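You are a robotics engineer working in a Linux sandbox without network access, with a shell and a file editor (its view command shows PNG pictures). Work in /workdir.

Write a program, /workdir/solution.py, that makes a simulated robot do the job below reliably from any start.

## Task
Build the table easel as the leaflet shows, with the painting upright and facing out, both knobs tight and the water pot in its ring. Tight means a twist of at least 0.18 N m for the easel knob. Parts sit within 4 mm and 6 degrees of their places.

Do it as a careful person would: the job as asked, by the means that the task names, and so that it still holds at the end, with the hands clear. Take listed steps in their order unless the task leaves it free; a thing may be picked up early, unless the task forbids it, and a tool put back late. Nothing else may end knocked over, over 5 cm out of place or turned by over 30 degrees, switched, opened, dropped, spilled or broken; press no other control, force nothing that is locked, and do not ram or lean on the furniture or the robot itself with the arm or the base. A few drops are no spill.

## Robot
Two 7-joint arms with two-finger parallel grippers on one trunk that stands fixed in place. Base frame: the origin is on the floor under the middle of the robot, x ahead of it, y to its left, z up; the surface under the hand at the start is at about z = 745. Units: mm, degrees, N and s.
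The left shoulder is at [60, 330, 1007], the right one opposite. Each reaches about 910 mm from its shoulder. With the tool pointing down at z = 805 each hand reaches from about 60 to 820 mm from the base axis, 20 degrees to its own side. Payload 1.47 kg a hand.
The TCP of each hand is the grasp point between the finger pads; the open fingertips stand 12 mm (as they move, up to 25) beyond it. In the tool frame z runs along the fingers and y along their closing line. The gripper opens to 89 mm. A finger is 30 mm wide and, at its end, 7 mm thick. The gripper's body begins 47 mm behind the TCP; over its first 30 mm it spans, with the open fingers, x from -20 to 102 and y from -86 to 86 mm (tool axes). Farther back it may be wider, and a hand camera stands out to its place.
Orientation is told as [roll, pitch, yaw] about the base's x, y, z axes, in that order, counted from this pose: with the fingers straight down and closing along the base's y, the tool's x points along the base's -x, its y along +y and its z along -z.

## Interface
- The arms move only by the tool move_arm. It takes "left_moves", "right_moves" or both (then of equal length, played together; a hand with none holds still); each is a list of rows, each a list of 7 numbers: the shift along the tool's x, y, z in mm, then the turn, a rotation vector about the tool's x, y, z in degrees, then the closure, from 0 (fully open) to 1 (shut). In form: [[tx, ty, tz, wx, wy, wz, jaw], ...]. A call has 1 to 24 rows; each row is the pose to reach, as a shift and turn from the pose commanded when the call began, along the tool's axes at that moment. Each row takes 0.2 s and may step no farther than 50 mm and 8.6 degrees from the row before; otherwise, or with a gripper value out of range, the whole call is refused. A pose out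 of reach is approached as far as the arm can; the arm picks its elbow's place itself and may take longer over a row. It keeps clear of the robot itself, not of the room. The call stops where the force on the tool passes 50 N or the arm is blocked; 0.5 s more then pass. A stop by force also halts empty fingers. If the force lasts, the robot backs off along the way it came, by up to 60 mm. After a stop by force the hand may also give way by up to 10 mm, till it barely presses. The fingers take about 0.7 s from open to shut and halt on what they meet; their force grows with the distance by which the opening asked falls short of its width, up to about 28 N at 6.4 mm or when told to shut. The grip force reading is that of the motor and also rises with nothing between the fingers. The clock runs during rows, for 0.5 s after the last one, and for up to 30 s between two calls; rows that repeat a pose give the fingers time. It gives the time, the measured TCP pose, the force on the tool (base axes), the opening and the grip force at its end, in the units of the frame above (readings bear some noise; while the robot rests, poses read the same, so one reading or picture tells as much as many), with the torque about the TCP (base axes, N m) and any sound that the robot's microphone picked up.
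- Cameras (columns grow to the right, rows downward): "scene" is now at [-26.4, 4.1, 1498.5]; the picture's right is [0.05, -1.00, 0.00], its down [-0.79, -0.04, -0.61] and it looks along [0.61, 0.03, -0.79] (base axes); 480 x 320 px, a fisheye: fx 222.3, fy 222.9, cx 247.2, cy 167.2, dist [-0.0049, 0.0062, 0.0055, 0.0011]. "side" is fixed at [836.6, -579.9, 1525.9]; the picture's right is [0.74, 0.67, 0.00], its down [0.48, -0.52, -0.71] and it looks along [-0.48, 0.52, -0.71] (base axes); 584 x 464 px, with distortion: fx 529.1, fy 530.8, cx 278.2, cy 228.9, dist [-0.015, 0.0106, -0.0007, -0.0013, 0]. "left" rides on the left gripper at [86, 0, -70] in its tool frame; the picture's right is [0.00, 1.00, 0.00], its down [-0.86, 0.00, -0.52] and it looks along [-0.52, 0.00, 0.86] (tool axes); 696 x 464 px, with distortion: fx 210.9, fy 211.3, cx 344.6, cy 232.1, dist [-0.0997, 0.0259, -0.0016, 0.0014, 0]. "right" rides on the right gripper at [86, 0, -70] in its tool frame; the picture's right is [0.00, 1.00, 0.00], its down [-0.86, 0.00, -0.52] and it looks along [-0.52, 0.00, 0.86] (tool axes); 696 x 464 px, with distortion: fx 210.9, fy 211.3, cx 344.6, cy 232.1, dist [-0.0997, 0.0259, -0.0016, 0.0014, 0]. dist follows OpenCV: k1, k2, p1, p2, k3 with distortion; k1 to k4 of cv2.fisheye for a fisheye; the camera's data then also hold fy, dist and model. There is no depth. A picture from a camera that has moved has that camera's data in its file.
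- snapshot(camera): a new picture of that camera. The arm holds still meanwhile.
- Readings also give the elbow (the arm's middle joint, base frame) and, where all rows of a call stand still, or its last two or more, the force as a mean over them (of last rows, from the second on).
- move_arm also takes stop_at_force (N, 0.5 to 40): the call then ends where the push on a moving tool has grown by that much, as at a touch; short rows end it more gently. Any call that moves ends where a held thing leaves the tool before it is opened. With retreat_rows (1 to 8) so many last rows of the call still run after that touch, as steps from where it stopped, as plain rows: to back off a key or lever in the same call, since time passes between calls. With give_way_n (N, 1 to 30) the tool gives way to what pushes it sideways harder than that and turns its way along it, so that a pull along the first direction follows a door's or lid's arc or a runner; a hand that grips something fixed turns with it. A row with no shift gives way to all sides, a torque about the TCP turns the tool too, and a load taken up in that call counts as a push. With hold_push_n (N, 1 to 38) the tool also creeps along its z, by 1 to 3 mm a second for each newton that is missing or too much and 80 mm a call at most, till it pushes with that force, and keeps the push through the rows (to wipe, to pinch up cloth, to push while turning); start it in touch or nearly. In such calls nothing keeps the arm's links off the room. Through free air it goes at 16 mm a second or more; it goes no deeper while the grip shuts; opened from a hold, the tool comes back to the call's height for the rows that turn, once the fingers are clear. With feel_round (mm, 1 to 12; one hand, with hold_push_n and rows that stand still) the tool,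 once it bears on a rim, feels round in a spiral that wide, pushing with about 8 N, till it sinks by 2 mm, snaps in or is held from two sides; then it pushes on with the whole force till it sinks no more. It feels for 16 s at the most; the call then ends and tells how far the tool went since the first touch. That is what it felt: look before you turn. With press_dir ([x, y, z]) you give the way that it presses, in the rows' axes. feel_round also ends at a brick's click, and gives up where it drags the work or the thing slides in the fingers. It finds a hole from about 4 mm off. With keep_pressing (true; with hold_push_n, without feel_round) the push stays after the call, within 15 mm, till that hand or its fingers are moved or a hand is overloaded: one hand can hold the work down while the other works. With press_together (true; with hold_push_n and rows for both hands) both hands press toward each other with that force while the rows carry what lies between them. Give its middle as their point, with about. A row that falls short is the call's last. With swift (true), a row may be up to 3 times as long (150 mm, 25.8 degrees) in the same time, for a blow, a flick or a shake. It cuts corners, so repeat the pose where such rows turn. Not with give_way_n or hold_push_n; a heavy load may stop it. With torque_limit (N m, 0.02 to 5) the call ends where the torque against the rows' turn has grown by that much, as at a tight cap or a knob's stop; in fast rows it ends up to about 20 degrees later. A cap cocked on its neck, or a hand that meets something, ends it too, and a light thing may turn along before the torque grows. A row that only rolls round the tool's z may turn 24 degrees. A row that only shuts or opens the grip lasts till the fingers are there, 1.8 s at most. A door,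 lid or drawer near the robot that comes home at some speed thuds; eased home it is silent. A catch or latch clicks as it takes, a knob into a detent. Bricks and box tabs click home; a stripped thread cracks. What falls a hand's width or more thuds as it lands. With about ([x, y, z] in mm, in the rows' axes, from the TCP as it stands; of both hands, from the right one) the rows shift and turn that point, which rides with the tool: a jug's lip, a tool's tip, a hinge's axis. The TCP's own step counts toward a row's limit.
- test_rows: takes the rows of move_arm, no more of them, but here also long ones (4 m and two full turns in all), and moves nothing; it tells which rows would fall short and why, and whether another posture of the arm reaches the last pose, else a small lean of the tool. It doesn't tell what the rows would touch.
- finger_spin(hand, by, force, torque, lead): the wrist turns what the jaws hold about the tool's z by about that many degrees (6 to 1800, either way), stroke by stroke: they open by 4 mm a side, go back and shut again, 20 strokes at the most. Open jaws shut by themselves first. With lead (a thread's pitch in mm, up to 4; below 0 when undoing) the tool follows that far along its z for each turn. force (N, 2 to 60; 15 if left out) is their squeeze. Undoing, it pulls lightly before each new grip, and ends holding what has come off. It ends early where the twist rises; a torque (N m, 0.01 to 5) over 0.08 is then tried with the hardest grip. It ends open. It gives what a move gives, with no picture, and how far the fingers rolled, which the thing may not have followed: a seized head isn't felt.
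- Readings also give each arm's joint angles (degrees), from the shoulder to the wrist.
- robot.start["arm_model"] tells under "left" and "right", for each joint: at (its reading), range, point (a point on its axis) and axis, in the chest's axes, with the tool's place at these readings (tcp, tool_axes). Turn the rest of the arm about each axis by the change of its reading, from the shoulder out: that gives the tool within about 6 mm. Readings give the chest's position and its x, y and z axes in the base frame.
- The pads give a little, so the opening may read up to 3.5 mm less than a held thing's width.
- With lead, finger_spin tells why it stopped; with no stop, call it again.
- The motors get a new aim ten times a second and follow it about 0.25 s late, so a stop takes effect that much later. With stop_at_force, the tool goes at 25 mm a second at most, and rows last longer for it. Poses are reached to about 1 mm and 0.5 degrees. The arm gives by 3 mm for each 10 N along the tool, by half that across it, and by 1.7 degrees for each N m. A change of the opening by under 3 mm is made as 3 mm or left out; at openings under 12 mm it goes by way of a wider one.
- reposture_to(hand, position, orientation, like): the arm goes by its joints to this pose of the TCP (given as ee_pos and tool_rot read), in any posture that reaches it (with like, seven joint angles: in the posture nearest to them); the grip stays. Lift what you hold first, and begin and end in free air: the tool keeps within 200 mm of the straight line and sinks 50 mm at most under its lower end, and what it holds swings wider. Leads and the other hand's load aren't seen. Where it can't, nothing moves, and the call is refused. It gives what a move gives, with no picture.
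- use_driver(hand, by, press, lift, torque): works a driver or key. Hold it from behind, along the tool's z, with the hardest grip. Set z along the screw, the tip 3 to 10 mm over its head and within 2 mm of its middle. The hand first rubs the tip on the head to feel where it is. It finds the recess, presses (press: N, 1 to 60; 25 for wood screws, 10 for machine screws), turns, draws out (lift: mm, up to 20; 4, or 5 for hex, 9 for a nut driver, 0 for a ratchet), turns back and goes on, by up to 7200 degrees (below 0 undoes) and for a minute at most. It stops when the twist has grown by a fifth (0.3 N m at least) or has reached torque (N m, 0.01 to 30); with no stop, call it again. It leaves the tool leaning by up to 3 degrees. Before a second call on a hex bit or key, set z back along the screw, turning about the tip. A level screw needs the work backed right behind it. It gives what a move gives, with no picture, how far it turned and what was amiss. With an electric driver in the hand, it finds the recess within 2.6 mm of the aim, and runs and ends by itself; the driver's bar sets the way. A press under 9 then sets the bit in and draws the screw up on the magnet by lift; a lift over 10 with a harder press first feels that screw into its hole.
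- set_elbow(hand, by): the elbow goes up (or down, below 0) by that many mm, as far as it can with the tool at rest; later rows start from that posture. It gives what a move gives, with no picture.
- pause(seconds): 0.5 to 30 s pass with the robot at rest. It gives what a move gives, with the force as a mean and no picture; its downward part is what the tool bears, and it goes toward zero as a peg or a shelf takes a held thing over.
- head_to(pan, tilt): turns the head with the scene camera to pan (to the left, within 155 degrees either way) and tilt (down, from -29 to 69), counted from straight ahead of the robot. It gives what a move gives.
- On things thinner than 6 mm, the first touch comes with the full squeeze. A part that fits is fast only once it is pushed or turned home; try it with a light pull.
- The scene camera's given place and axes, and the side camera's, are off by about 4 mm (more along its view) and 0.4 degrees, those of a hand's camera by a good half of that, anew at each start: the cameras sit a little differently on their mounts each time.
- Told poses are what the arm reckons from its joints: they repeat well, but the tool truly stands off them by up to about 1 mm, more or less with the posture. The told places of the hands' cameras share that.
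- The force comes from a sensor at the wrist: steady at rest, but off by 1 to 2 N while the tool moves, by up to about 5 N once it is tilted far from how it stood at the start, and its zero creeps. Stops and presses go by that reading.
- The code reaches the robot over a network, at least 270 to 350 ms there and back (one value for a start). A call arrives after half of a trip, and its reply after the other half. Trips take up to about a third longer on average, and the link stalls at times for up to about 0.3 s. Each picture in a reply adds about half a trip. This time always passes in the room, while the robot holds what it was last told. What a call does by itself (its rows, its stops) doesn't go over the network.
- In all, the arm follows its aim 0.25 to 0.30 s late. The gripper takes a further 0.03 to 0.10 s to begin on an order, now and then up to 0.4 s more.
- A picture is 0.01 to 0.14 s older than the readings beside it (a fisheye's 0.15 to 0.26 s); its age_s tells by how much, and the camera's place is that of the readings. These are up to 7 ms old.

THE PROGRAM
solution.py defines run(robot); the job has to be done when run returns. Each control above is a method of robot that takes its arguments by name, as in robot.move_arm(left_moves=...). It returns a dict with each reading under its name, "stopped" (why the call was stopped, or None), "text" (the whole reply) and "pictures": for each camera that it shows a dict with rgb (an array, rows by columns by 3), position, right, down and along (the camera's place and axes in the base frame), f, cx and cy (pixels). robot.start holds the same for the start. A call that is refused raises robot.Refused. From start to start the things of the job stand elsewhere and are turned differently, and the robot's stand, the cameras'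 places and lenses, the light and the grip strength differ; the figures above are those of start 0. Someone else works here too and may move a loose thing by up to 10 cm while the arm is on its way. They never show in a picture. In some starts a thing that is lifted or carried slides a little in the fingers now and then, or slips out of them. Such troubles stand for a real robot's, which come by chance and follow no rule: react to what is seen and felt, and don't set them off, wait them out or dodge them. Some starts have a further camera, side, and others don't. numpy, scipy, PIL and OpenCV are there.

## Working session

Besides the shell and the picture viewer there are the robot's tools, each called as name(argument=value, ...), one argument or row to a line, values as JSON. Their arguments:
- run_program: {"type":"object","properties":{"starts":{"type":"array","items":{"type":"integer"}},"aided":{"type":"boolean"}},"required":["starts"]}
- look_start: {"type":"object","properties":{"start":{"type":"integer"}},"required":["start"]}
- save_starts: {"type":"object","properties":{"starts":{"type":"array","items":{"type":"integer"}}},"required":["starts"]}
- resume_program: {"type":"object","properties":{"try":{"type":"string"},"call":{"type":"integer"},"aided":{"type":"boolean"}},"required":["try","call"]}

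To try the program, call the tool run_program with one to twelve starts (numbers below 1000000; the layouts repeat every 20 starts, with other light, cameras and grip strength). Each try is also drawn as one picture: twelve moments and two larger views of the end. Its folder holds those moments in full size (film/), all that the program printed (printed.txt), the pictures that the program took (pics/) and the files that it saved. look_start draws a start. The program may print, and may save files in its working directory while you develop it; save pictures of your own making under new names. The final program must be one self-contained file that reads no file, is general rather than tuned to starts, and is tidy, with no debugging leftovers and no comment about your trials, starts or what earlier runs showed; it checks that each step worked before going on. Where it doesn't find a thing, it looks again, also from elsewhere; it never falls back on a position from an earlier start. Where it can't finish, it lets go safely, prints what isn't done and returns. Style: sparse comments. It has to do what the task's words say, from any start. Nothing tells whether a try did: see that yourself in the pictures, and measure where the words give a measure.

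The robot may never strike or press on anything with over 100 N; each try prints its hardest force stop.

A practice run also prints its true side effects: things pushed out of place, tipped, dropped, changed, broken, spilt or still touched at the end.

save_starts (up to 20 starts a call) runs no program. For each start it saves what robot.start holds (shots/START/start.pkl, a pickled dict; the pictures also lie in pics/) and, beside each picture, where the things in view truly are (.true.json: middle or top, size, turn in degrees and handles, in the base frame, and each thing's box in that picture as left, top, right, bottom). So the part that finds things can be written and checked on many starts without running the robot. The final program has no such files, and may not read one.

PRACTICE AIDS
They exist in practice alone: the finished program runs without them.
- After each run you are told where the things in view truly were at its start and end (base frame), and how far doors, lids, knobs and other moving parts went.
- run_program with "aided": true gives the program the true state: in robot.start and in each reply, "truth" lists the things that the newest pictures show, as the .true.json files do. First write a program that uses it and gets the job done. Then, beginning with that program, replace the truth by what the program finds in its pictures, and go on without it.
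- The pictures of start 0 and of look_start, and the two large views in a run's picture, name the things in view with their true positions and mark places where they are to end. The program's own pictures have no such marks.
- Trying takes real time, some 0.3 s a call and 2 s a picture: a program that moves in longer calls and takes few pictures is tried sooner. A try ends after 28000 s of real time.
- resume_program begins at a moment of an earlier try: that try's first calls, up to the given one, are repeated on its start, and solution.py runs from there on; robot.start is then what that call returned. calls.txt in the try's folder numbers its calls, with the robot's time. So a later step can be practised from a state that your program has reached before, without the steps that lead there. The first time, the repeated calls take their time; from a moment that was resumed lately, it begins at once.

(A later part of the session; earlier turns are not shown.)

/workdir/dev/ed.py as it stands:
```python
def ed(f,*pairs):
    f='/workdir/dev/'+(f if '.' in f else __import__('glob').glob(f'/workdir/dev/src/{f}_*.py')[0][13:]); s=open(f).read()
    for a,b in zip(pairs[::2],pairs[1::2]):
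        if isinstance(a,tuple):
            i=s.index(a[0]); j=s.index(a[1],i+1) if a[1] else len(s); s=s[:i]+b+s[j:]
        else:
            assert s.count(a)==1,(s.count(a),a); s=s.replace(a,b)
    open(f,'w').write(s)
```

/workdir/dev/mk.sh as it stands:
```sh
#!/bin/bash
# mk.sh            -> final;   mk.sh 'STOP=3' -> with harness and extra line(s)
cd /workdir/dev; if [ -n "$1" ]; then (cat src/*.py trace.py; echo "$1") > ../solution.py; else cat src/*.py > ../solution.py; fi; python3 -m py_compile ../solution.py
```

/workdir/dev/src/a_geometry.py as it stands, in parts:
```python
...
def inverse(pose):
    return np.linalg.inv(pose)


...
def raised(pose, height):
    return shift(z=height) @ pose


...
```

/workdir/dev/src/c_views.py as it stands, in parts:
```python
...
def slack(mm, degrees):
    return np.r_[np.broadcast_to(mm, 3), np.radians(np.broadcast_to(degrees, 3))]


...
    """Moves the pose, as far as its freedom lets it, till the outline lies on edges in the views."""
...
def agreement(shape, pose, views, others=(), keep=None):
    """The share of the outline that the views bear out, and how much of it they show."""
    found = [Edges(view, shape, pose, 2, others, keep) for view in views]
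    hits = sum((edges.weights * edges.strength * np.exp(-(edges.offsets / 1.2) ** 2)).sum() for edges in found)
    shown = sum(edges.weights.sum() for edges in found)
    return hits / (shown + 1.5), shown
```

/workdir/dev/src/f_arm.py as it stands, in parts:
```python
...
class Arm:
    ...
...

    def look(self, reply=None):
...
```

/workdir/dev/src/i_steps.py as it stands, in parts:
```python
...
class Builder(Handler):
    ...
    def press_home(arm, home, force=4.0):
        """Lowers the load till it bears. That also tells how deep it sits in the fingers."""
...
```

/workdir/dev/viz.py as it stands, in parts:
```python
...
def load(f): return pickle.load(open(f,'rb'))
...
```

View /workdir/pics/ov.png

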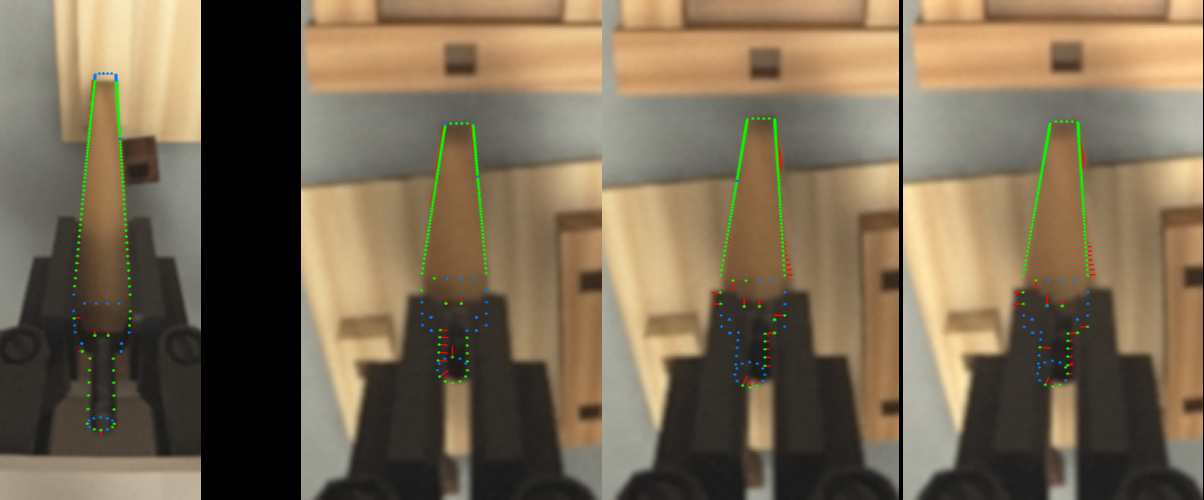

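```bash
cd /workdir/dev; cat > p1.py <<'E'
from ed import ed
ed('f',('    def take(self','    def look'),'''    def take(self, thing, hold, others):
        """Notes where and how clearly the thing shows in the fingers before it is lifted."""
        view = self.look()
        others = others + [view.blockers.pop()[:2]]
        pose = fit(thing.kind, self.pose @ hold, [view], SLIDING, (5, 3, 1.5), others)
        self.load, self.hold = thing, hold
        self.sighting = inverse(view.pose) @ pose, agreement(thing.kind, pose, [view], others)[0]

''',('        kind, freedom = self.load','        for doubt'),'''        kind, before, clearness = self.load.kind, view.pose @ self.sighting[0], self.sighting[1]

        def share(pose):
            return agreement(kind, pose, [view], hand)[0]

''','1.7 * freedom','1.7 * SLIDING','hand, freedom).pose','hand, SLIDING).pose',
'IDLE_HAND =','SLIDING = slack([3, 0.3, 3], [0.3, 2, 0.3])\nIDLE_HAND =')
ed('h','[:3, 3] * [1, 0, 1])))','[:3, 3] * [1, 0, 1])), others)')
ed('i','                return self.press_home(arm, home)','                return self.press_home(arm, raised(home, up + 2))')
E
python3 p1.py; ./mk.sh 'RESUME=("016_start25",1); STOP=2'; grep STEP ../runs/016_start25/log.txt
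```

```text
[40 93s] === STEP 0 upright [55. 14.  6.] cpu 9
[63 141s] === STEP 1 upright [-55.  14.   6.] cpu 14
```

resume_program(
  try="016_start25",
  call=63,
  aided=true,
)

```text
start 25: the program ran to its end; ended at 245 s after 48 calls; force stops 0; side effects: none; picture: runs/018_start25/film.png
truly, at the start (base frame, mm): easel base middle [526.0, -74.0, 759.0], turned -96.0 degrees; easel upright middle [625.0, 240.0, 872.0], turned -90.0 degrees; riser block middle [599.0, 303.0, 761.0], turned -80.0 degrees; easel upright middle [625.0, 170.0, 872.0], turned -90.0 degrees; riser block middle [555.0, 150.0, 764.0], turned -90.0 degrees; canvas ledge middle [472.0, 170.0, 765.0], turned -90.0 degrees; flower painting middle [629.0, -305.0, 813.0], turned -90.0 degrees; clamp bar middle [540.0, -305.0, 773.0], turned -90.0 degrees; head rail middle [390.0, 170.0, 766.0], turned -90.0 degrees; blue water pot middle [475.0, -261.0, 771.0], turned 101.0 degrees; easel knob middle [336.0, -373.0, 757.0], turned 178.0 degrees; easel knob middle [560.0, -456.0, 757.0], turned -173.0 degrees; easel fittings board middle [519.0, -306.0, 758.0], turned -90.0 degrees; easel parts board middle [510.0, 170.0, 761.0], turned -90.0 degrees
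truly, at the end (base frame, mm): easel base middle [456.0, -115.0, 762.0], turned -96.0 degrees; easel upright middle [647.0, 38.0, 759.0], turned -140.0 degrees; riser block middle [599.0, 303.0, 761.0], turned -80.0 degrees; easel upright middle [476.0, -54.0, 870.0], turned -6.0 degrees; riser block middle [555.0, 150.0, 764.0], turned -90.0 degrees; canvas ledge middle [472.0, 170.0, 765.0], turned -90.0 degrees; flower painting middle [628.0, -327.0, 813.0], turned -90.0 degrees; clamp bar middle [540.0, -305.0, 773.0], turned -90.0 degrees; head rail middle [390.0, 170.0, 766.0], turned -90.0 degrees; blue water pot middle [475.0, -261.0, 771.0], turned 101.0 degrees; easel knob middle [336.0, -373.0, 757.0], turned 178.0 degrees; easel knob middle [560.0, -456.0, 757.0], turned -173.0 degrees; easel parts board middle [510.0, 170.0, 761.0], turned -90.0 degrees; easel fittings board middle [519.0, -306.0, 758.0], turned -90.0 degrees
75 the upright slipped out of the fingers.
93 the base is no longer where it was.
99 the base has moved.
steps 3
```

```bash
cd /workdir; ./lg 18_25 0 400 m | cut -c1-130 | head -60
```

```text
63 === STEP 1 upright [-55 14 6] cpu 0
63 PLAN 0 left g0 [0.7 0.1 0 92.2] True
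67 LOCATE [1.9 -6.5 7.7] upright [624.8 239.7 872.7] y-0.2 t0.1 m0.56 TRUE d[-0.2 -0.3 0.7] y-90 t0
67 PLAN 0 left g0 [-0.1 -0.1 0 89.8] True
71 l 11 {5} [624.3 240.1 958.9] [-0.1 0.1 90] w 41.6 
75 !! Held up: the upright slipped out of the fingers.
75 PLAN 0 right g0 [0.2 0.2 0 174.3] True
80 LOCATE [-4.1 -96 12.5] upright [541.1 -115.4 884.1] y64.6 t1 m0.29 TRUE d[6.1 14.6 14.1] y-6 t0
80 PLAN 0 right g0 [-0.7 0.8 0 -115.4] True
84 r 11 {5} [541.8 -114 971.4] [-0.1 -0.3 -116.8] w 40.8 
89 HELD SLID [58.5 1 -10.2][0.5 -11.4 -0.2] 0.81/0.59 TRUE d[0 1.6 -0.4] y-5 t13
91 HELD 0.73/0.59 TRUE d[-0.7 1.7 -1.7] y-6 t12
93 HELD 0.67/0.59 TRUE d[0.3 3.6 -0.8] y-6 t14
93 LOCATE [0 0 0] base [525.9 -74.4 760.5] y-95.9 t0 m0.00 TRUE d[68.9 36.6 -10.5] y-96 t12
93 !! Held up: the base is no longer where it was.
95 HELD 0.65/0.59 TRUE d[0.1 3.1 -0.2] y-6 t2
97 HELD 0.58/0.59 TRUE d[0.3 2.5 -1.4] y-6 t13
99 HELD 0.65/0.59 TRUE d[0.6 0.5 0.6] y-6 t11
99 LOCATE [-69.7 -41 1.4] base [456.2 -115.4 761.9] y-95.6 t2.3 m0.70 TRUE d[0.2 -0.4 -0.1] y-96 t2
99 BASE False [48.6 -65 1.4][0.4 -2.3 0.4] 0.82 146 TRUE d[0.2 -0.4 -0.1] y-96 t2
99 !! Held up: the base hasd.
101 HELD 0.66/0.59 TRUE d[0.6 1 0.6] y-5 t2
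101 BASE True [-0.1 0.1 -0][0 0 -0.1] 0.79 157 TRUE d[0.3 -0.3 -0.1] y-96 t2
103 r 10 {2} [497.4 -62.2 996.5] [-6.3 15.2 -96.6] w 14.8 TOUCH
105 r 4 {3} [478.2 -38.8 989.3] [0 9.3 -95.3] w 14.8 
106 r 17 {4.0} [478.3 -38.6 974.7] [0 9.5 -95.3] w 14.8 TOUCH
111 BASE True [-0.3 0.2 -0][0 0 -0] 0.74 307 TRUE d[0.6 0 -0.1] y-96 t3
111 ACCEPT? [-3.3 0.8 -1] t1.7 merits 0.24 0.59 TRUE d[0.8 -0.2 -0.9] y-6 t4
111 DONE upright [475.7 -57.3 870.2] y-95.7 t2.3 m0.29 TRUE d[-0.3 -3.3 0.2] y-6 t4 upright [464.8 -166.7 874.6] y-95.7 t2.3 m0.54
111 === STEP 2 riser [55 14 28] cpu 21
111 END cpu 21 181 MB
```

```bash
cd /workdir; ls; ls dev dev/src; wc -l dev/src/*.py
```

```text
__pycache__
dev
lg
pics
runs
shots
solution.py
start0
tr.py
dev:
c_parts_old.py
dv.py
e1.py
e2.py
e3.py
e4.py
e5.py
e6.py
e7.py
e8.py
ed.py
ex.py
lib0.py
m1.txt
m2.txt
meas.py
mk.sh
mock.py
mock2.py
p1.py
src
t.py
t1.py
t10.py
t11.py
t2.py
t3.py
t4.py
t5.py
t6.py
t7.py
t8.py
t9.py
trace.py
viz.py
x1.py

dev/src:
a_geometry.py
b_shapes.py
c_views.py
d_parts.py
e_search.py
f_arm.py
g_bench.py
h_handling.py
i_steps.py
  129 dev/src/a_geometry.py
  156 dev/src/b_shapes.py
  203 dev/src/c_views.py
   87 dev/src/d_parts.py
  208 dev/src/e_search.py
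  197 dev/src/f_arm.py
  240 dev/src/g_bench.py
  155 dev/src/h_handling.py
  257 dev/src/i_steps.py
 1632 total
```

```bash
cd /workdir/dev/src; cat a_geometry.py b_shapes.py c_views.py
```

```text
"""Builds the table easel: looks with the hand cameras, fits the parts by sight and by feel."""
import collections
import contextlib
import functools
import itertools

import cv2
import numpy as np
from scipy.optimize import least_squares
from scipy.spatial import KDTree
from scipy.spatial.transform import Rotation

HANDS = ("left", "right")
EX, EY, EZ = np.eye(3)


# ---------------------------------------------------------------- geometry (4 x 4 poses, mm, degrees)

def shift(x=0.0, y=0.0, z=0.0):
    pose = np.eye(4)
    pose[:3, 3] = x, y, z
    return pose


def turn(axis, degrees=1.0):
    pose = np.eye(4)
    pose[:3, :3] = cv2.Rodrigues(np.radians(degrees) * np.asarray(axis, float))[0]
    return pose


def inverse(pose):
    return np.linalg.inv(pose)


def apply(pose, points):
    return np.asarray(points, float) @ pose[:3, :3].T + pose[:3, 3]


def placed(pose, position):
    pose = pose.copy()
    pose[:3, 3] = position
    return pose


def raised(pose, height):
    return shift(z=height) @ pose


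def flat(position, yaw):
    return placed(turn(EZ, yaw), position)


def dot(a, b):
    return np.einsum("...i,...i", a, b)


def length(vectors):
    return np.sqrt(dot(vectors, vectors))


def unit(vectors):
    return vectors / np.maximum(length(vectors), 1e-9)[..., None]


def across(vectors, axes):
    """The directions that the vectors have square to the axes."""
    return unit(vectors - dot(vectors, axes)[..., None] * axes)


def wrap(angle, period=360.0):
    return (angle + period / 2) % period - period / 2


def heading(vector):
    return np.degrees(np.arctan2(vector[1], vector[0]))


def yaw_of(pose):
    return heading(pose[:3, 0])


def tilt_of(pose):
    return np.degrees(np.arccos(np.clip(pose[2, 2], -1, 1)))


def turn_vector(pose):
    return Rotation.from_matrix(pose[:3, :3]).as_rotvec(degrees=True)


def distance(a, b):
    return length(a[:3, 3] - b[:3, 3])


def angle_between(a, b):
    return length(turn_vector(inverse(a) @ b))


def blend(a, b, share):
    return placed(a @ turn(turn_vector(inverse(a) @ b), share), a[:3, 3] + share * (b[:3, 3] - a[:3, 3]))


def twist(step):
    return placed(turn(step[3:], np.degrees(1.0)), step[:3])


def untwist(pose):
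    return np.r_[pose[:3, 3], np.radians(turn_vector(pose))]


def aligning(a, b):
    """The least turn that takes direction a to direction b."""
    axis = np.cross(a, b)
    return turn(unit(axis), np.degrees(np.arctan2(length(axis), np.dot(a, b))))


def about(point, rotation):
    return shift(*point) @ rotation @ shift(*-np.asarray(point, float))


DOWN = turn(EY, 180)


def tool_pose(position, yaw, pitch=0.0):
    return flat(position, yaw) @ turn(EY, pitch) @ DOWN


def lean_and_yaw(tool):
    lean = aligning(-EZ, tool[:3, 2])
    return np.r_[turn_vector(lean), yaw_of(inverse(lean) @ tool @ DOWN)]


# ---------------------------------------------------------------- shapes

def box(x0, x1, y0, y1, z0, z1):
    return np.array([[min(x0, x1), min(y0, y1), z0], [max(x0, x1), max(y0, y1), z1]], float)


def pierced(solid, *holes):
    """The boxes that are left of a box when the holes are cut out."""
    pieces = [solid]
    for hole in holes:
        rest = []
        for piece in pieces:
            if (piece[0] >= hole[1]).any() or (piece[1] <= hole[0]).any():
                rest.append(piece)
                continue
            piece = piece.copy()
            for axis, side in itertools.product((2, 1, 0), (0, 1)):
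                if piece[0, axis] < hole[side, axis] < piece[1, axis]:
                    rest.append(piece.copy())
                    rest[-1][1 - side, axis] = piece[side, axis] = hole[side, axis]
        pieces = rest
    return pieces


def square(x, y, size, z0=-99.0, z1=999.0):
    return box(x - size / 2, x + size / 2, y - size / 2, y + size / 2, z0, z1)


def inside(boxes, points):
    return ((points[:, None] > boxes[:, 0]) & (points[:, None] < boxes[:, 1])).all(2).any(1)


def crossing(boxes, points, eye):
    """Which of the sight lines from the points to the eye pass through a box."""
    ray = eye - points
    ray = np.where(np.abs(ray) < 1e-9, 1e-9, ray)
    near, far = 0, 1
    for axis in range(3):
        a, b = ((boxes[:, side, axis, None] - points[:, axis]) / ray[:, axis] for side in (0, 1))
        near, far = np.maximum(near, np.minimum(a, b)), np.minimum(far, np.maximum(a, b))
    return (near < far).any(0)


def lattice(boxes, step):
    """The middles of cells, about a step wide, that fill the boxes."""
    cells = []
    for low, high in boxes:
        counts = np.maximum(np.round((high - low) / step), 1).astype(int)
        cells.append(low + (np.indices(counts).reshape(3, -1).T + 0.5) / counts * (high - low))
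    return np.concatenate(cells)


def gap_to(boxes, points):
    """How far each point lies outside the nearest of the boxes."""
    centres, halves = boxes.mean(1).T[..., None], np.ptp(boxes, axis=1).T[..., None] / 2
    beyond = np.abs(points.T[:, None] - centres) - halves
    return (np.sqrt((np.maximum(beyond, 0) ** 2).sum(0)) + np.minimum(beyond.max(0), 0)).min(0)


class Shape:
    """Boxes, upright cylinders (x, y, radius, z0, z1) and flat rims (x, y, radius, z, facing up or down).

    The last cylinder may end in a dome of the given height. Fillers are boxes that show no edges.
    """

    def __init__(self, boxes=(), cylinders=(), rims=(), dome=0.0, fillers=(), spacing=3.0):
        self.boxes = np.array(boxes, float).reshape(-1, 2, 3)
        self.opaque = np.array(list(boxes) + list(fillers), float).reshape(-1, 2, 3)
        self.cylinders, self.dome, self.spacing = cylinders, dome, spacing
        self.hull = np.array(list(self.opaque) + [square(x, y, 2 * r, a, b) for x, y, r, a, b in cylinders])
        self.hull[-1, 1, 2] += dome
        self.bounds = np.array([self.hull[:, 0].min(0), self.hull[:, 1].max(0)])
        self.middle, self.radius = self.bounds.mean(0), length(np.ptp(self.bounds, axis=0)) / 2
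        rims = list(rims) + [(x, y, r, z, up) for x, y, r, a, b in cylinders for z, up in ((a, -1), (b, 1))]
        rims = rims[:-1] if dome else rims
        edges = [self.box_edges(axis) for axis in range(3) if len(self.boxes)] + [self.rim(*rim) for rim in rims]
        self.points, self.tangents, self.outward = (np.concatenate(part) for part in zip(*edges))

    def lowest(self, pose):
        """The height of the lowest point."""
        corners = [corner for piece in self.opaque for corner in itertools.product(*piece.T)]
        lowest = apply(pose, np.r_[self.points, np.reshape(corners, (-1, 3))])[:, 2].min()
        if self.dome and pose[2, 2] < 0:
            x, y, radius, _, z = self.cylinders[-1]
            lowest = min(lowest, apply(pose, [x, y, z])[2] - length(pose[2, :3] * [radius, radius, self.dome]))
        return lowest

    def box_edges(self, axis):
        u, v = (axis + 1) % 3, (axis + 2) % 3
        quarters = np.zeros((4, 3))
        quarters[:, [u, v]] = list(itertools.product((-1, 1), repeat=2))
        cuts = np.unique(self.boxes[:, :, axis])
        points, outward = [], []
        for line in sorted({(b[i, u], b[j, v]) for b in self.boxes for i in (0, 1) for j in (0, 1)}):
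            probes = np.zeros((len(cuts) - 1, 3))
            probes[:, [u, v]], probes[:, axis] = line, (cuts[1:] + cuts[:-1]) / 2
            filled = np.array([inside(self.boxes, probes + 0.01 * q) for q in quarters]).T
            for pattern, run in itertools.groupby(range(len(probes)), lambda i: tuple(filled[i])):
                run = list(run)
                start, end = cuts[run[0]], cuts[run[-1] + 1]
                if sum(pattern) % 2 and end - start > 3:
                    count = max(1, round((end - start) / self.spacing) - 1)
                    for along in np.linspace(start, end, count + 2)[1:-1]:
                        points.append(np.where(np.arange(3) == axis, along, probes[0]))
                        outward.append(-quarters[list(pattern)].sum(0))
        points = np.reshape(points, (-1, 3))
        return points, np.tile(np.eye(3)[axis], (len(points), 1)), np.reshape(outward, (-1, 3))

    def rim(self, x, y, radius, z, up):
        angles = np.linspace(0, 2 * np.pi, max(12, int(2 * np.pi * radius / self.spacing)), endpoint=False)
        radial = np.c_[np.cos(angles), np.sin(angles), 0 * angles]
        return [x, y, z] + radius * radial, np.cross(EZ, radial), radial + up * EZ

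    def hides(self, points, eye, margin=0.0):
        hidden = crossing(self.opaque + [[-margin], [margin]], points, eye)
        ray = eye - points
        ray[np.abs(ray) < 1e-9] = 1e-9
        for x, y, radius, z0, z1 in self.cylinders:
            offset = points[:, :2] - [x, y]
            a, b = (ray[:, :2] ** 2).sum(1), (ray[:, :2] * offset).sum(1)
            root = np.sqrt(np.maximum(b * b - a * ((offset ** 2).sum(1) - (radius + margin) ** 2), 0))
            ends = np.sort((np.array([[z0 - margin], [z1 + margin]]) - points[:, 2]) / ray[:, 2], axis=0)
            near, far = np.maximum((-b - root) / a, ends[0]), np.minimum((-b + root) / a, ends[1])
            hidden |= (near < far) & (far > 0) & (near < 1)
        return hidden

    def outline(self, eye):
        """Points and tangents of the edges that show from the eye."""
        parts = [(self.points, self.tangents, self.outward)]
        for x, y, radius, z0, z1 in self.cylinders:
            toward = (eye - [x, y, 0]) * [1, 1, 0]
            cosine = radius / max(length(toward), 1e-6)
            if cosine < 0.9:
                heights = np.linspace(z0, z1, max(3, round((z1 - z0) / self.spacing) + 1))[1:-1]
                for side in (-1, 1):
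                    radial = cosine * unit(toward) + side * np.sqrt(1 - cosine ** 2) * np.cross(EZ, unit(toward))
                    points = [x, y, 0] + radius * radial + heights[:, None] * EZ
                    parts.append((points, 0 * points + EZ, 0 * points + radial))
        if self.dome:
            parts.append(self.dome_outline(eye))
        points, tangents, outward = (np.concatenate(part) for part in zip(*parts))
        shown = ~self.hides(points + 0.05 * outward, eye)
        return points[shown], tangents[shown]

    def dome_outline(self, eye):
        x, y, radius, _, z = self.cylinders[-1]
        scale = np.array([radius, radius, self.dome])
        toward = (eye - [x, y, z]) / scale
        depth = min(1 / length(toward), 0.9)
        circle, tangents, _ = self.rim(0, 0, radius, 0, 0)
        facing = aligning(EZ, unit(toward))
        radial = apply(facing, circle / radius * np.sqrt(1 - depth ** 2) + depth * EZ)
        upper = radial[:, 2] > 0
        return ([x, y, z] + radial * scale)[upper], unit(apply(facing, tangents) * scale)[upper], radial[upper]


# ---------------------------------------------------------------- pictures and edge fitting

OAK, WALNUT, PALE, GREY, WHITE, BLUE, YELLOW, GREEN, STEEL = range(9)


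def ramp(values, start, end):
    return np.clip((values - start) / (end - start), 0, 1)


class View:
    """A hand camera's picture. mount is a list that holds the camera's present correction."""

    def __init__(self, picture, mount):
        self.mount, self.rgb = mount, picture["rgb"]
        self.told = placed(np.eye(4), picture["position"])
        axes = np.column_stack([picture[name] for name in ("right", "down", "along")])
        self.told[:3, :3] = Rotation.from_matrix(axes).as_matrix()
        self.focal = np.array([picture["f"], picture.get("fy", picture["f"])])
        self.centre = np.array([picture["cx"], picture["cy"]])
        self.dist = np.array(picture.get("dist", np.zeros(5)), float)
        self.image = cv2.GaussianBlur(64 * self.rgb.astype(np.uint16), (0, 0), 0.6)
        self.blockers = []

    @property
    def pose(self):
        return self.told @ self.mount[0]

    @property
    def eye(self):
        return self.pose[:3, 3]

    def project(self, points):
        local = apply(inverse(self.pose), points)
        depth = np.maximum(local[..., 2], 1e-3)
        x, y = local[..., 0] / depth, local[..., 1] / depth
        k1, k2, p1, p2, k3 = self.dist
        r2 = np.minimum(x * x + y * y, 25)
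        scale = 1 + r2 * (k1 + r2 * (k2 + r2 * k3))
        bent = [x * scale + 2 * p1 * x * y + p2 * (r2 + 2 * x * x), y * scale + p1 * (r2 + 2 * y * y) + 2 * p2 * x * y]
        return np.clip(self.centre + self.focal * np.stack(bent, -1), -9000, 9000)

    def rays(self, pixels):
        bent = (np.reshape(pixels, (-1, 1, 2)) - self.centre) / self.focal
        straight = cv2.undistortPointsIter(bent, np.eye(3), self.dist, None, None, (cv2.TERM_CRITERIA_COUNT, 20, 0))
        return unit(np.c_[straight[:, 0], np.ones(len(bent))]) @ self.pose[:3, :3].T

    def at_height(self, pixels, z):
        rays = self.rays(pixels)
        return self.eye + rays * ((z - self.eye[2]) / rays[:, 2:])

    def sample(self, pixels):
        grid = np.asarray(pixels, np.float32).reshape(len(pixels), -1, 2)
        values = cv2.remap(self.image, grid, None, cv2.INTER_CUBIC, borderMode=cv2.BORDER_REPLICATE)
        return values.reshape(*pixels.shape[:-1], 3) / np.float32(64)

    def shows(self, points, others=()):
        pixels = self.project(points)
        shown = ((pixels > 4) & (pixels < np.array(self.rgb.shape[1::-1]) - 5)).all(-1)
        for shape, pose, margin in self.blockers + [(shape, pose, 1.0) for shape, pose in others]:
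            back = inverse(pose)
            shown[shown] = ~shape.hides(apply(back, points[shown]), apply(back, self.eye), margin)
        return shown

    def tones(self):
        """The logarithm of the colours, counted from the table's grey."""
        pixels = self.image[:len(self.image) // 2:4, ::4].reshape(-1, 3) / 64
        brightness, saturation = pixels.mean(1), np.ptp(pixels, axis=1) / (pixels.max(1) + 1)
        bright = brightness >= 0.5 * np.percentile(brightness, 90)
        saturation[pixels.max(1) > 250] += 0.2
        grey = np.median(pixels[bright & (saturation <= np.percentile(saturation[bright], 30))], axis=0)
        return np.log((self.image / np.float32(64) + 3) / np.float32(grey + 3)).astype(np.float16)

    def colours(self):
        """How well each pixel matches each of the colours from OAK to STEEL, from 0 to 255."""
        red, green, blue = cv2.split(self.tones.astype(np.float32))
        light, warm, sunny = (red + green + blue) / 3, red - green, green - blue
        plain = ramp(np.abs(warm), 0.12, 0.06) * ramp(np.abs(sunny), 0.14, 0.07)
        return cv2.merge([cv2.convertScaleAbs(match, alpha=255) for match in (
            ramp(warm, 0.1, 0.2) * ramp(sunny, 0.12, 0.22) * ramp(sunny, 0.65, 0.5),
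            ramp(warm, 0.06, 0.14) * ramp(light, -0.05, -0.3) * ramp(warm - sunny, -0.06, 0.03),
            ramp(sunny, 0.04, 0.12) * ramp(light, -0.25, 0) * ramp(warm, 0.22, 0.16) * ramp(sunny, 0.5, 0.35),
            plain * ramp(light, -0.7, -0.4),
            plain * ramp(light, 0, 0.2),
            ramp(blue - red, 0.05, 0.25),
            ramp(sunny, 0.4, 0.6) * ramp(warm, -0.08, -0.02),
            ramp(warm, 0.03, -0.05) * ramp(sunny, 0.15, 0.3),
            ramp(np.abs(warm), 0.16, 0.08) * ramp(np.abs(sunny), 0.22, 0.1) * ramp(light, 0.1, -0.25))])

    def match(self, colour, points):
        """How well the picture matches the colour at those of the points that it shows."""
        columns, rows = np.round(self.project(points[self.shows(points)])).astype(int).T
        return self.colours[rows, columns, colour] / 255


def step_between(a, b):
    """How much two colours differ, with tint counted strongly, and how bright they are."""
    change, level = b - a, np.maximum(a + b, 0) / 2 + 12
    tint = change - level * (change.sum(-1) / level.sum(-1))[..., None]
    return np.sqrt((change ** 2).mean(-1) + 6 * (tint ** 2).mean(-1)), level.mean(-1) + 20


class Edges:
    """Where a view shows edges near the outline of a shape at a pose."""

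    def __init__(self, view, shape, pose, reach, others=(), keep=None):
        points, tangents = shape.outline(apply(inverse(pose), view.eye))
        shown = view.shows(apply(pose, points), others)
        points, tangents = points[shown], tangents[shown]
        pixels = view.project(apply(pose, points))
        along = view.project(apply(pose, points + tangents)) - pixels
        normals = unit(along)[:, ::-1] * [1, -1]
        stretch = np.maximum(0.6 * shape.spacing * length(along), 1.0)
        pairs = KDTree(pixels).query_pairs(2 * reach + 5, output_type="ndarray")
        i, j = np.r_[pairs, pairs[:, ::-1]].T
        apart = ((pixels[j] - pixels[i]) * normals[i]).sum(1)
        beside = ((np.abs(((pixels[j] - pixels[i]) * unit(along)[i]).sum(1)) < stretch[j])
                  & (np.abs((normals[i] * normals[j]).sum(1)) > 0.8)
                  & (length(np.cross(points[j] - points[i], tangents[i])) > 1.4))
        above, below = room = np.full((2, len(points)), 99.0)
        np.minimum.at(room, ((apart[beside] < 0).astype(int), i[beside]), np.abs(apart[beside]))
        chosen = (np.maximum(above, below) > 2.5) & (True if keep is None else keep(points))
        self.view, self.points, self.normals = view, points[chosen], normals[chosen]
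        self.weights = (np.clip(shape.spacing * length(along) / 3, 0, 1)
                        * np.clip(np.minimum(above, below) / 3.5, 0.4, 1) ** 3)[chosen]
        self.found, self.offsets, self.strength = pixels[chosen], np.zeros(chosen.sum()), np.zeros(chosen.sum())
        if chosen.any():
            self.search(reach, above[chosen], below[chosen])

    def search(self, reach, above, below):
        steps = np.arange(-np.ceil(reach) - 1.5, np.ceil(reach) + 1.6, 0.5)
        sideways = self.normals[:, ::-1] * [1, -1]
        grid = (self.found[:, None, None] + steps[:, None, None] * self.normals[:, None, None]
                + np.array([-1.3, 0, 1.3])[:, None] * sideways[:, None, None])
        colours = self.view.sample(grid)
        profile = colours.mean(2)
        slope, level = step_between(profile[:, :-2], profile[:, 2:])
        slant = np.sqrt(((colours[:, 2:-2, 2] - colours[:, 2:-2, 0]) ** 2).mean(2)) / 2.6
        before, here, after, steps = slope[:, :-2], slope[:, 1:-1], slope[:, 2:], steps[2:-2]
        contrast = np.maximum(here - slant - 0.7, 0) / level[:, 1:-1]
        strength = contrast ** 2 / (contrast ** 2 + 0.04 ** 2) * ((here >= before) & (here > after))
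        own = (steps < np.maximum(0.6 * above, 1.5)[:, None]) & (-steps < np.maximum(0.6 * below, 1.5)[:, None])
        merit = strength * contrast ** 0.3 * np.exp(-(steps / reach) ** 2) * np.where(own, 1, 0.4)
        best = np.arange(len(merit)), merit.argmax(1)
        bend = np.minimum(before[best] - 2 * here[best] + after[best], -1e-6)
        self.offsets = steps[best[1]] + np.clip(0.25 * (before[best] - after[best]) / bend, -0.3, 0.3)
        self.strength = strength[best]
        self.found = self.found + self.offsets[:, None] * self.normals

    def misses(self, pose):
        """How far each found edge lies from its place (pixels), and how that changes with a shift of its point."""
        world = apply(pose, self.points)
        pixels = self.view.project(world)
        gradient = ((self.view.project(world[:, None] + 0.1 * np.eye(3)) - pixels[:, None]) * self.normals[:, None])
        return ((self.found - pixels) * self.normals).sum(1), world, gradient.sum(2) * 10


def leverage(pose, points, gradient):
    """Gradients by a shift of the points, turned into gradients by a twist of the pose."""
    rotation = pose[:3, :3]
    return np.c_[gradient @ rotation, np.cross(points - pose[:3, 3], gradient) @ rotation]


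def slack(mm, degrees):
    return np.r_[np.broadcast_to(mm, 3), np.radians(np.broadcast_to(degrees, 3))]


def fit(shape, pose, views, freedom=slack(20, 20), reaches=(6, 4, 2.5, 1.5), others=(), keep=None):
    """Moves the pose, as far as its freedom lets it, till the outline lies on edges in the views."""
    prior = pose
    for reach in reaches:
        found = [Edges(view, shape, pose, reach, others, keep) for view in views]
        for _ in range(3):
            normal, pull = np.diag(freedom ** -2.0), -untwist(inverse(prior) @ pose) / freedom ** 2
            for edges in found:
                miss, world, gradient = edges.misses(pose)
                rows = leverage(pose, world, gradient)
                weights = edges.weights * edges.strength / (1 + (miss / (0.4 * reach)) ** 2) ** 2
                normal, pull = normal + rows.T @ (weights[:, None] * rows), pull + rows.T @ (weights * miss)
            pose = pose @ twist(np.linalg.solve(normal, pull))
    return pose


def sweep(shape, poses, views, others=(), keep=None):
    """That one of many poses, all near the first, which lays the outline on the clearest edges."""
    poses, scores = np.asarray(poses), np.zeros(len(poses))
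    for edges in (Edges(view, shape, poses[0], 1, others, keep) for view in views):
        if len(edges.points):
            pixels = edges.view.project(edges.points @ poses[:, :3, :3].mT + poses[:, None, :3, 3])
            slope, level = step_between(*(edges.view.sample(pixels + side * edges.normals) for side in (-1, 1)))
            scores += (slope / (slope + 0.15 * level)) @ edges.weights
    return poses[scores.argmax()]


def agreement(shape, pose, views, others=(), keep=None):
    """The share of the outline that the views bear out, and how much of it they show."""
    found = [Edges(view, shape, pose, 2, others, keep) for view in views]
    hits = sum((edges.weights * edges.strength * np.exp(-(edges.offsets / 1.2) ** 2)).sum() for edges in found)
    shown = sum(edges.weights.sum() for edges in found)
    return hits / (shown + 1.5), shown
```

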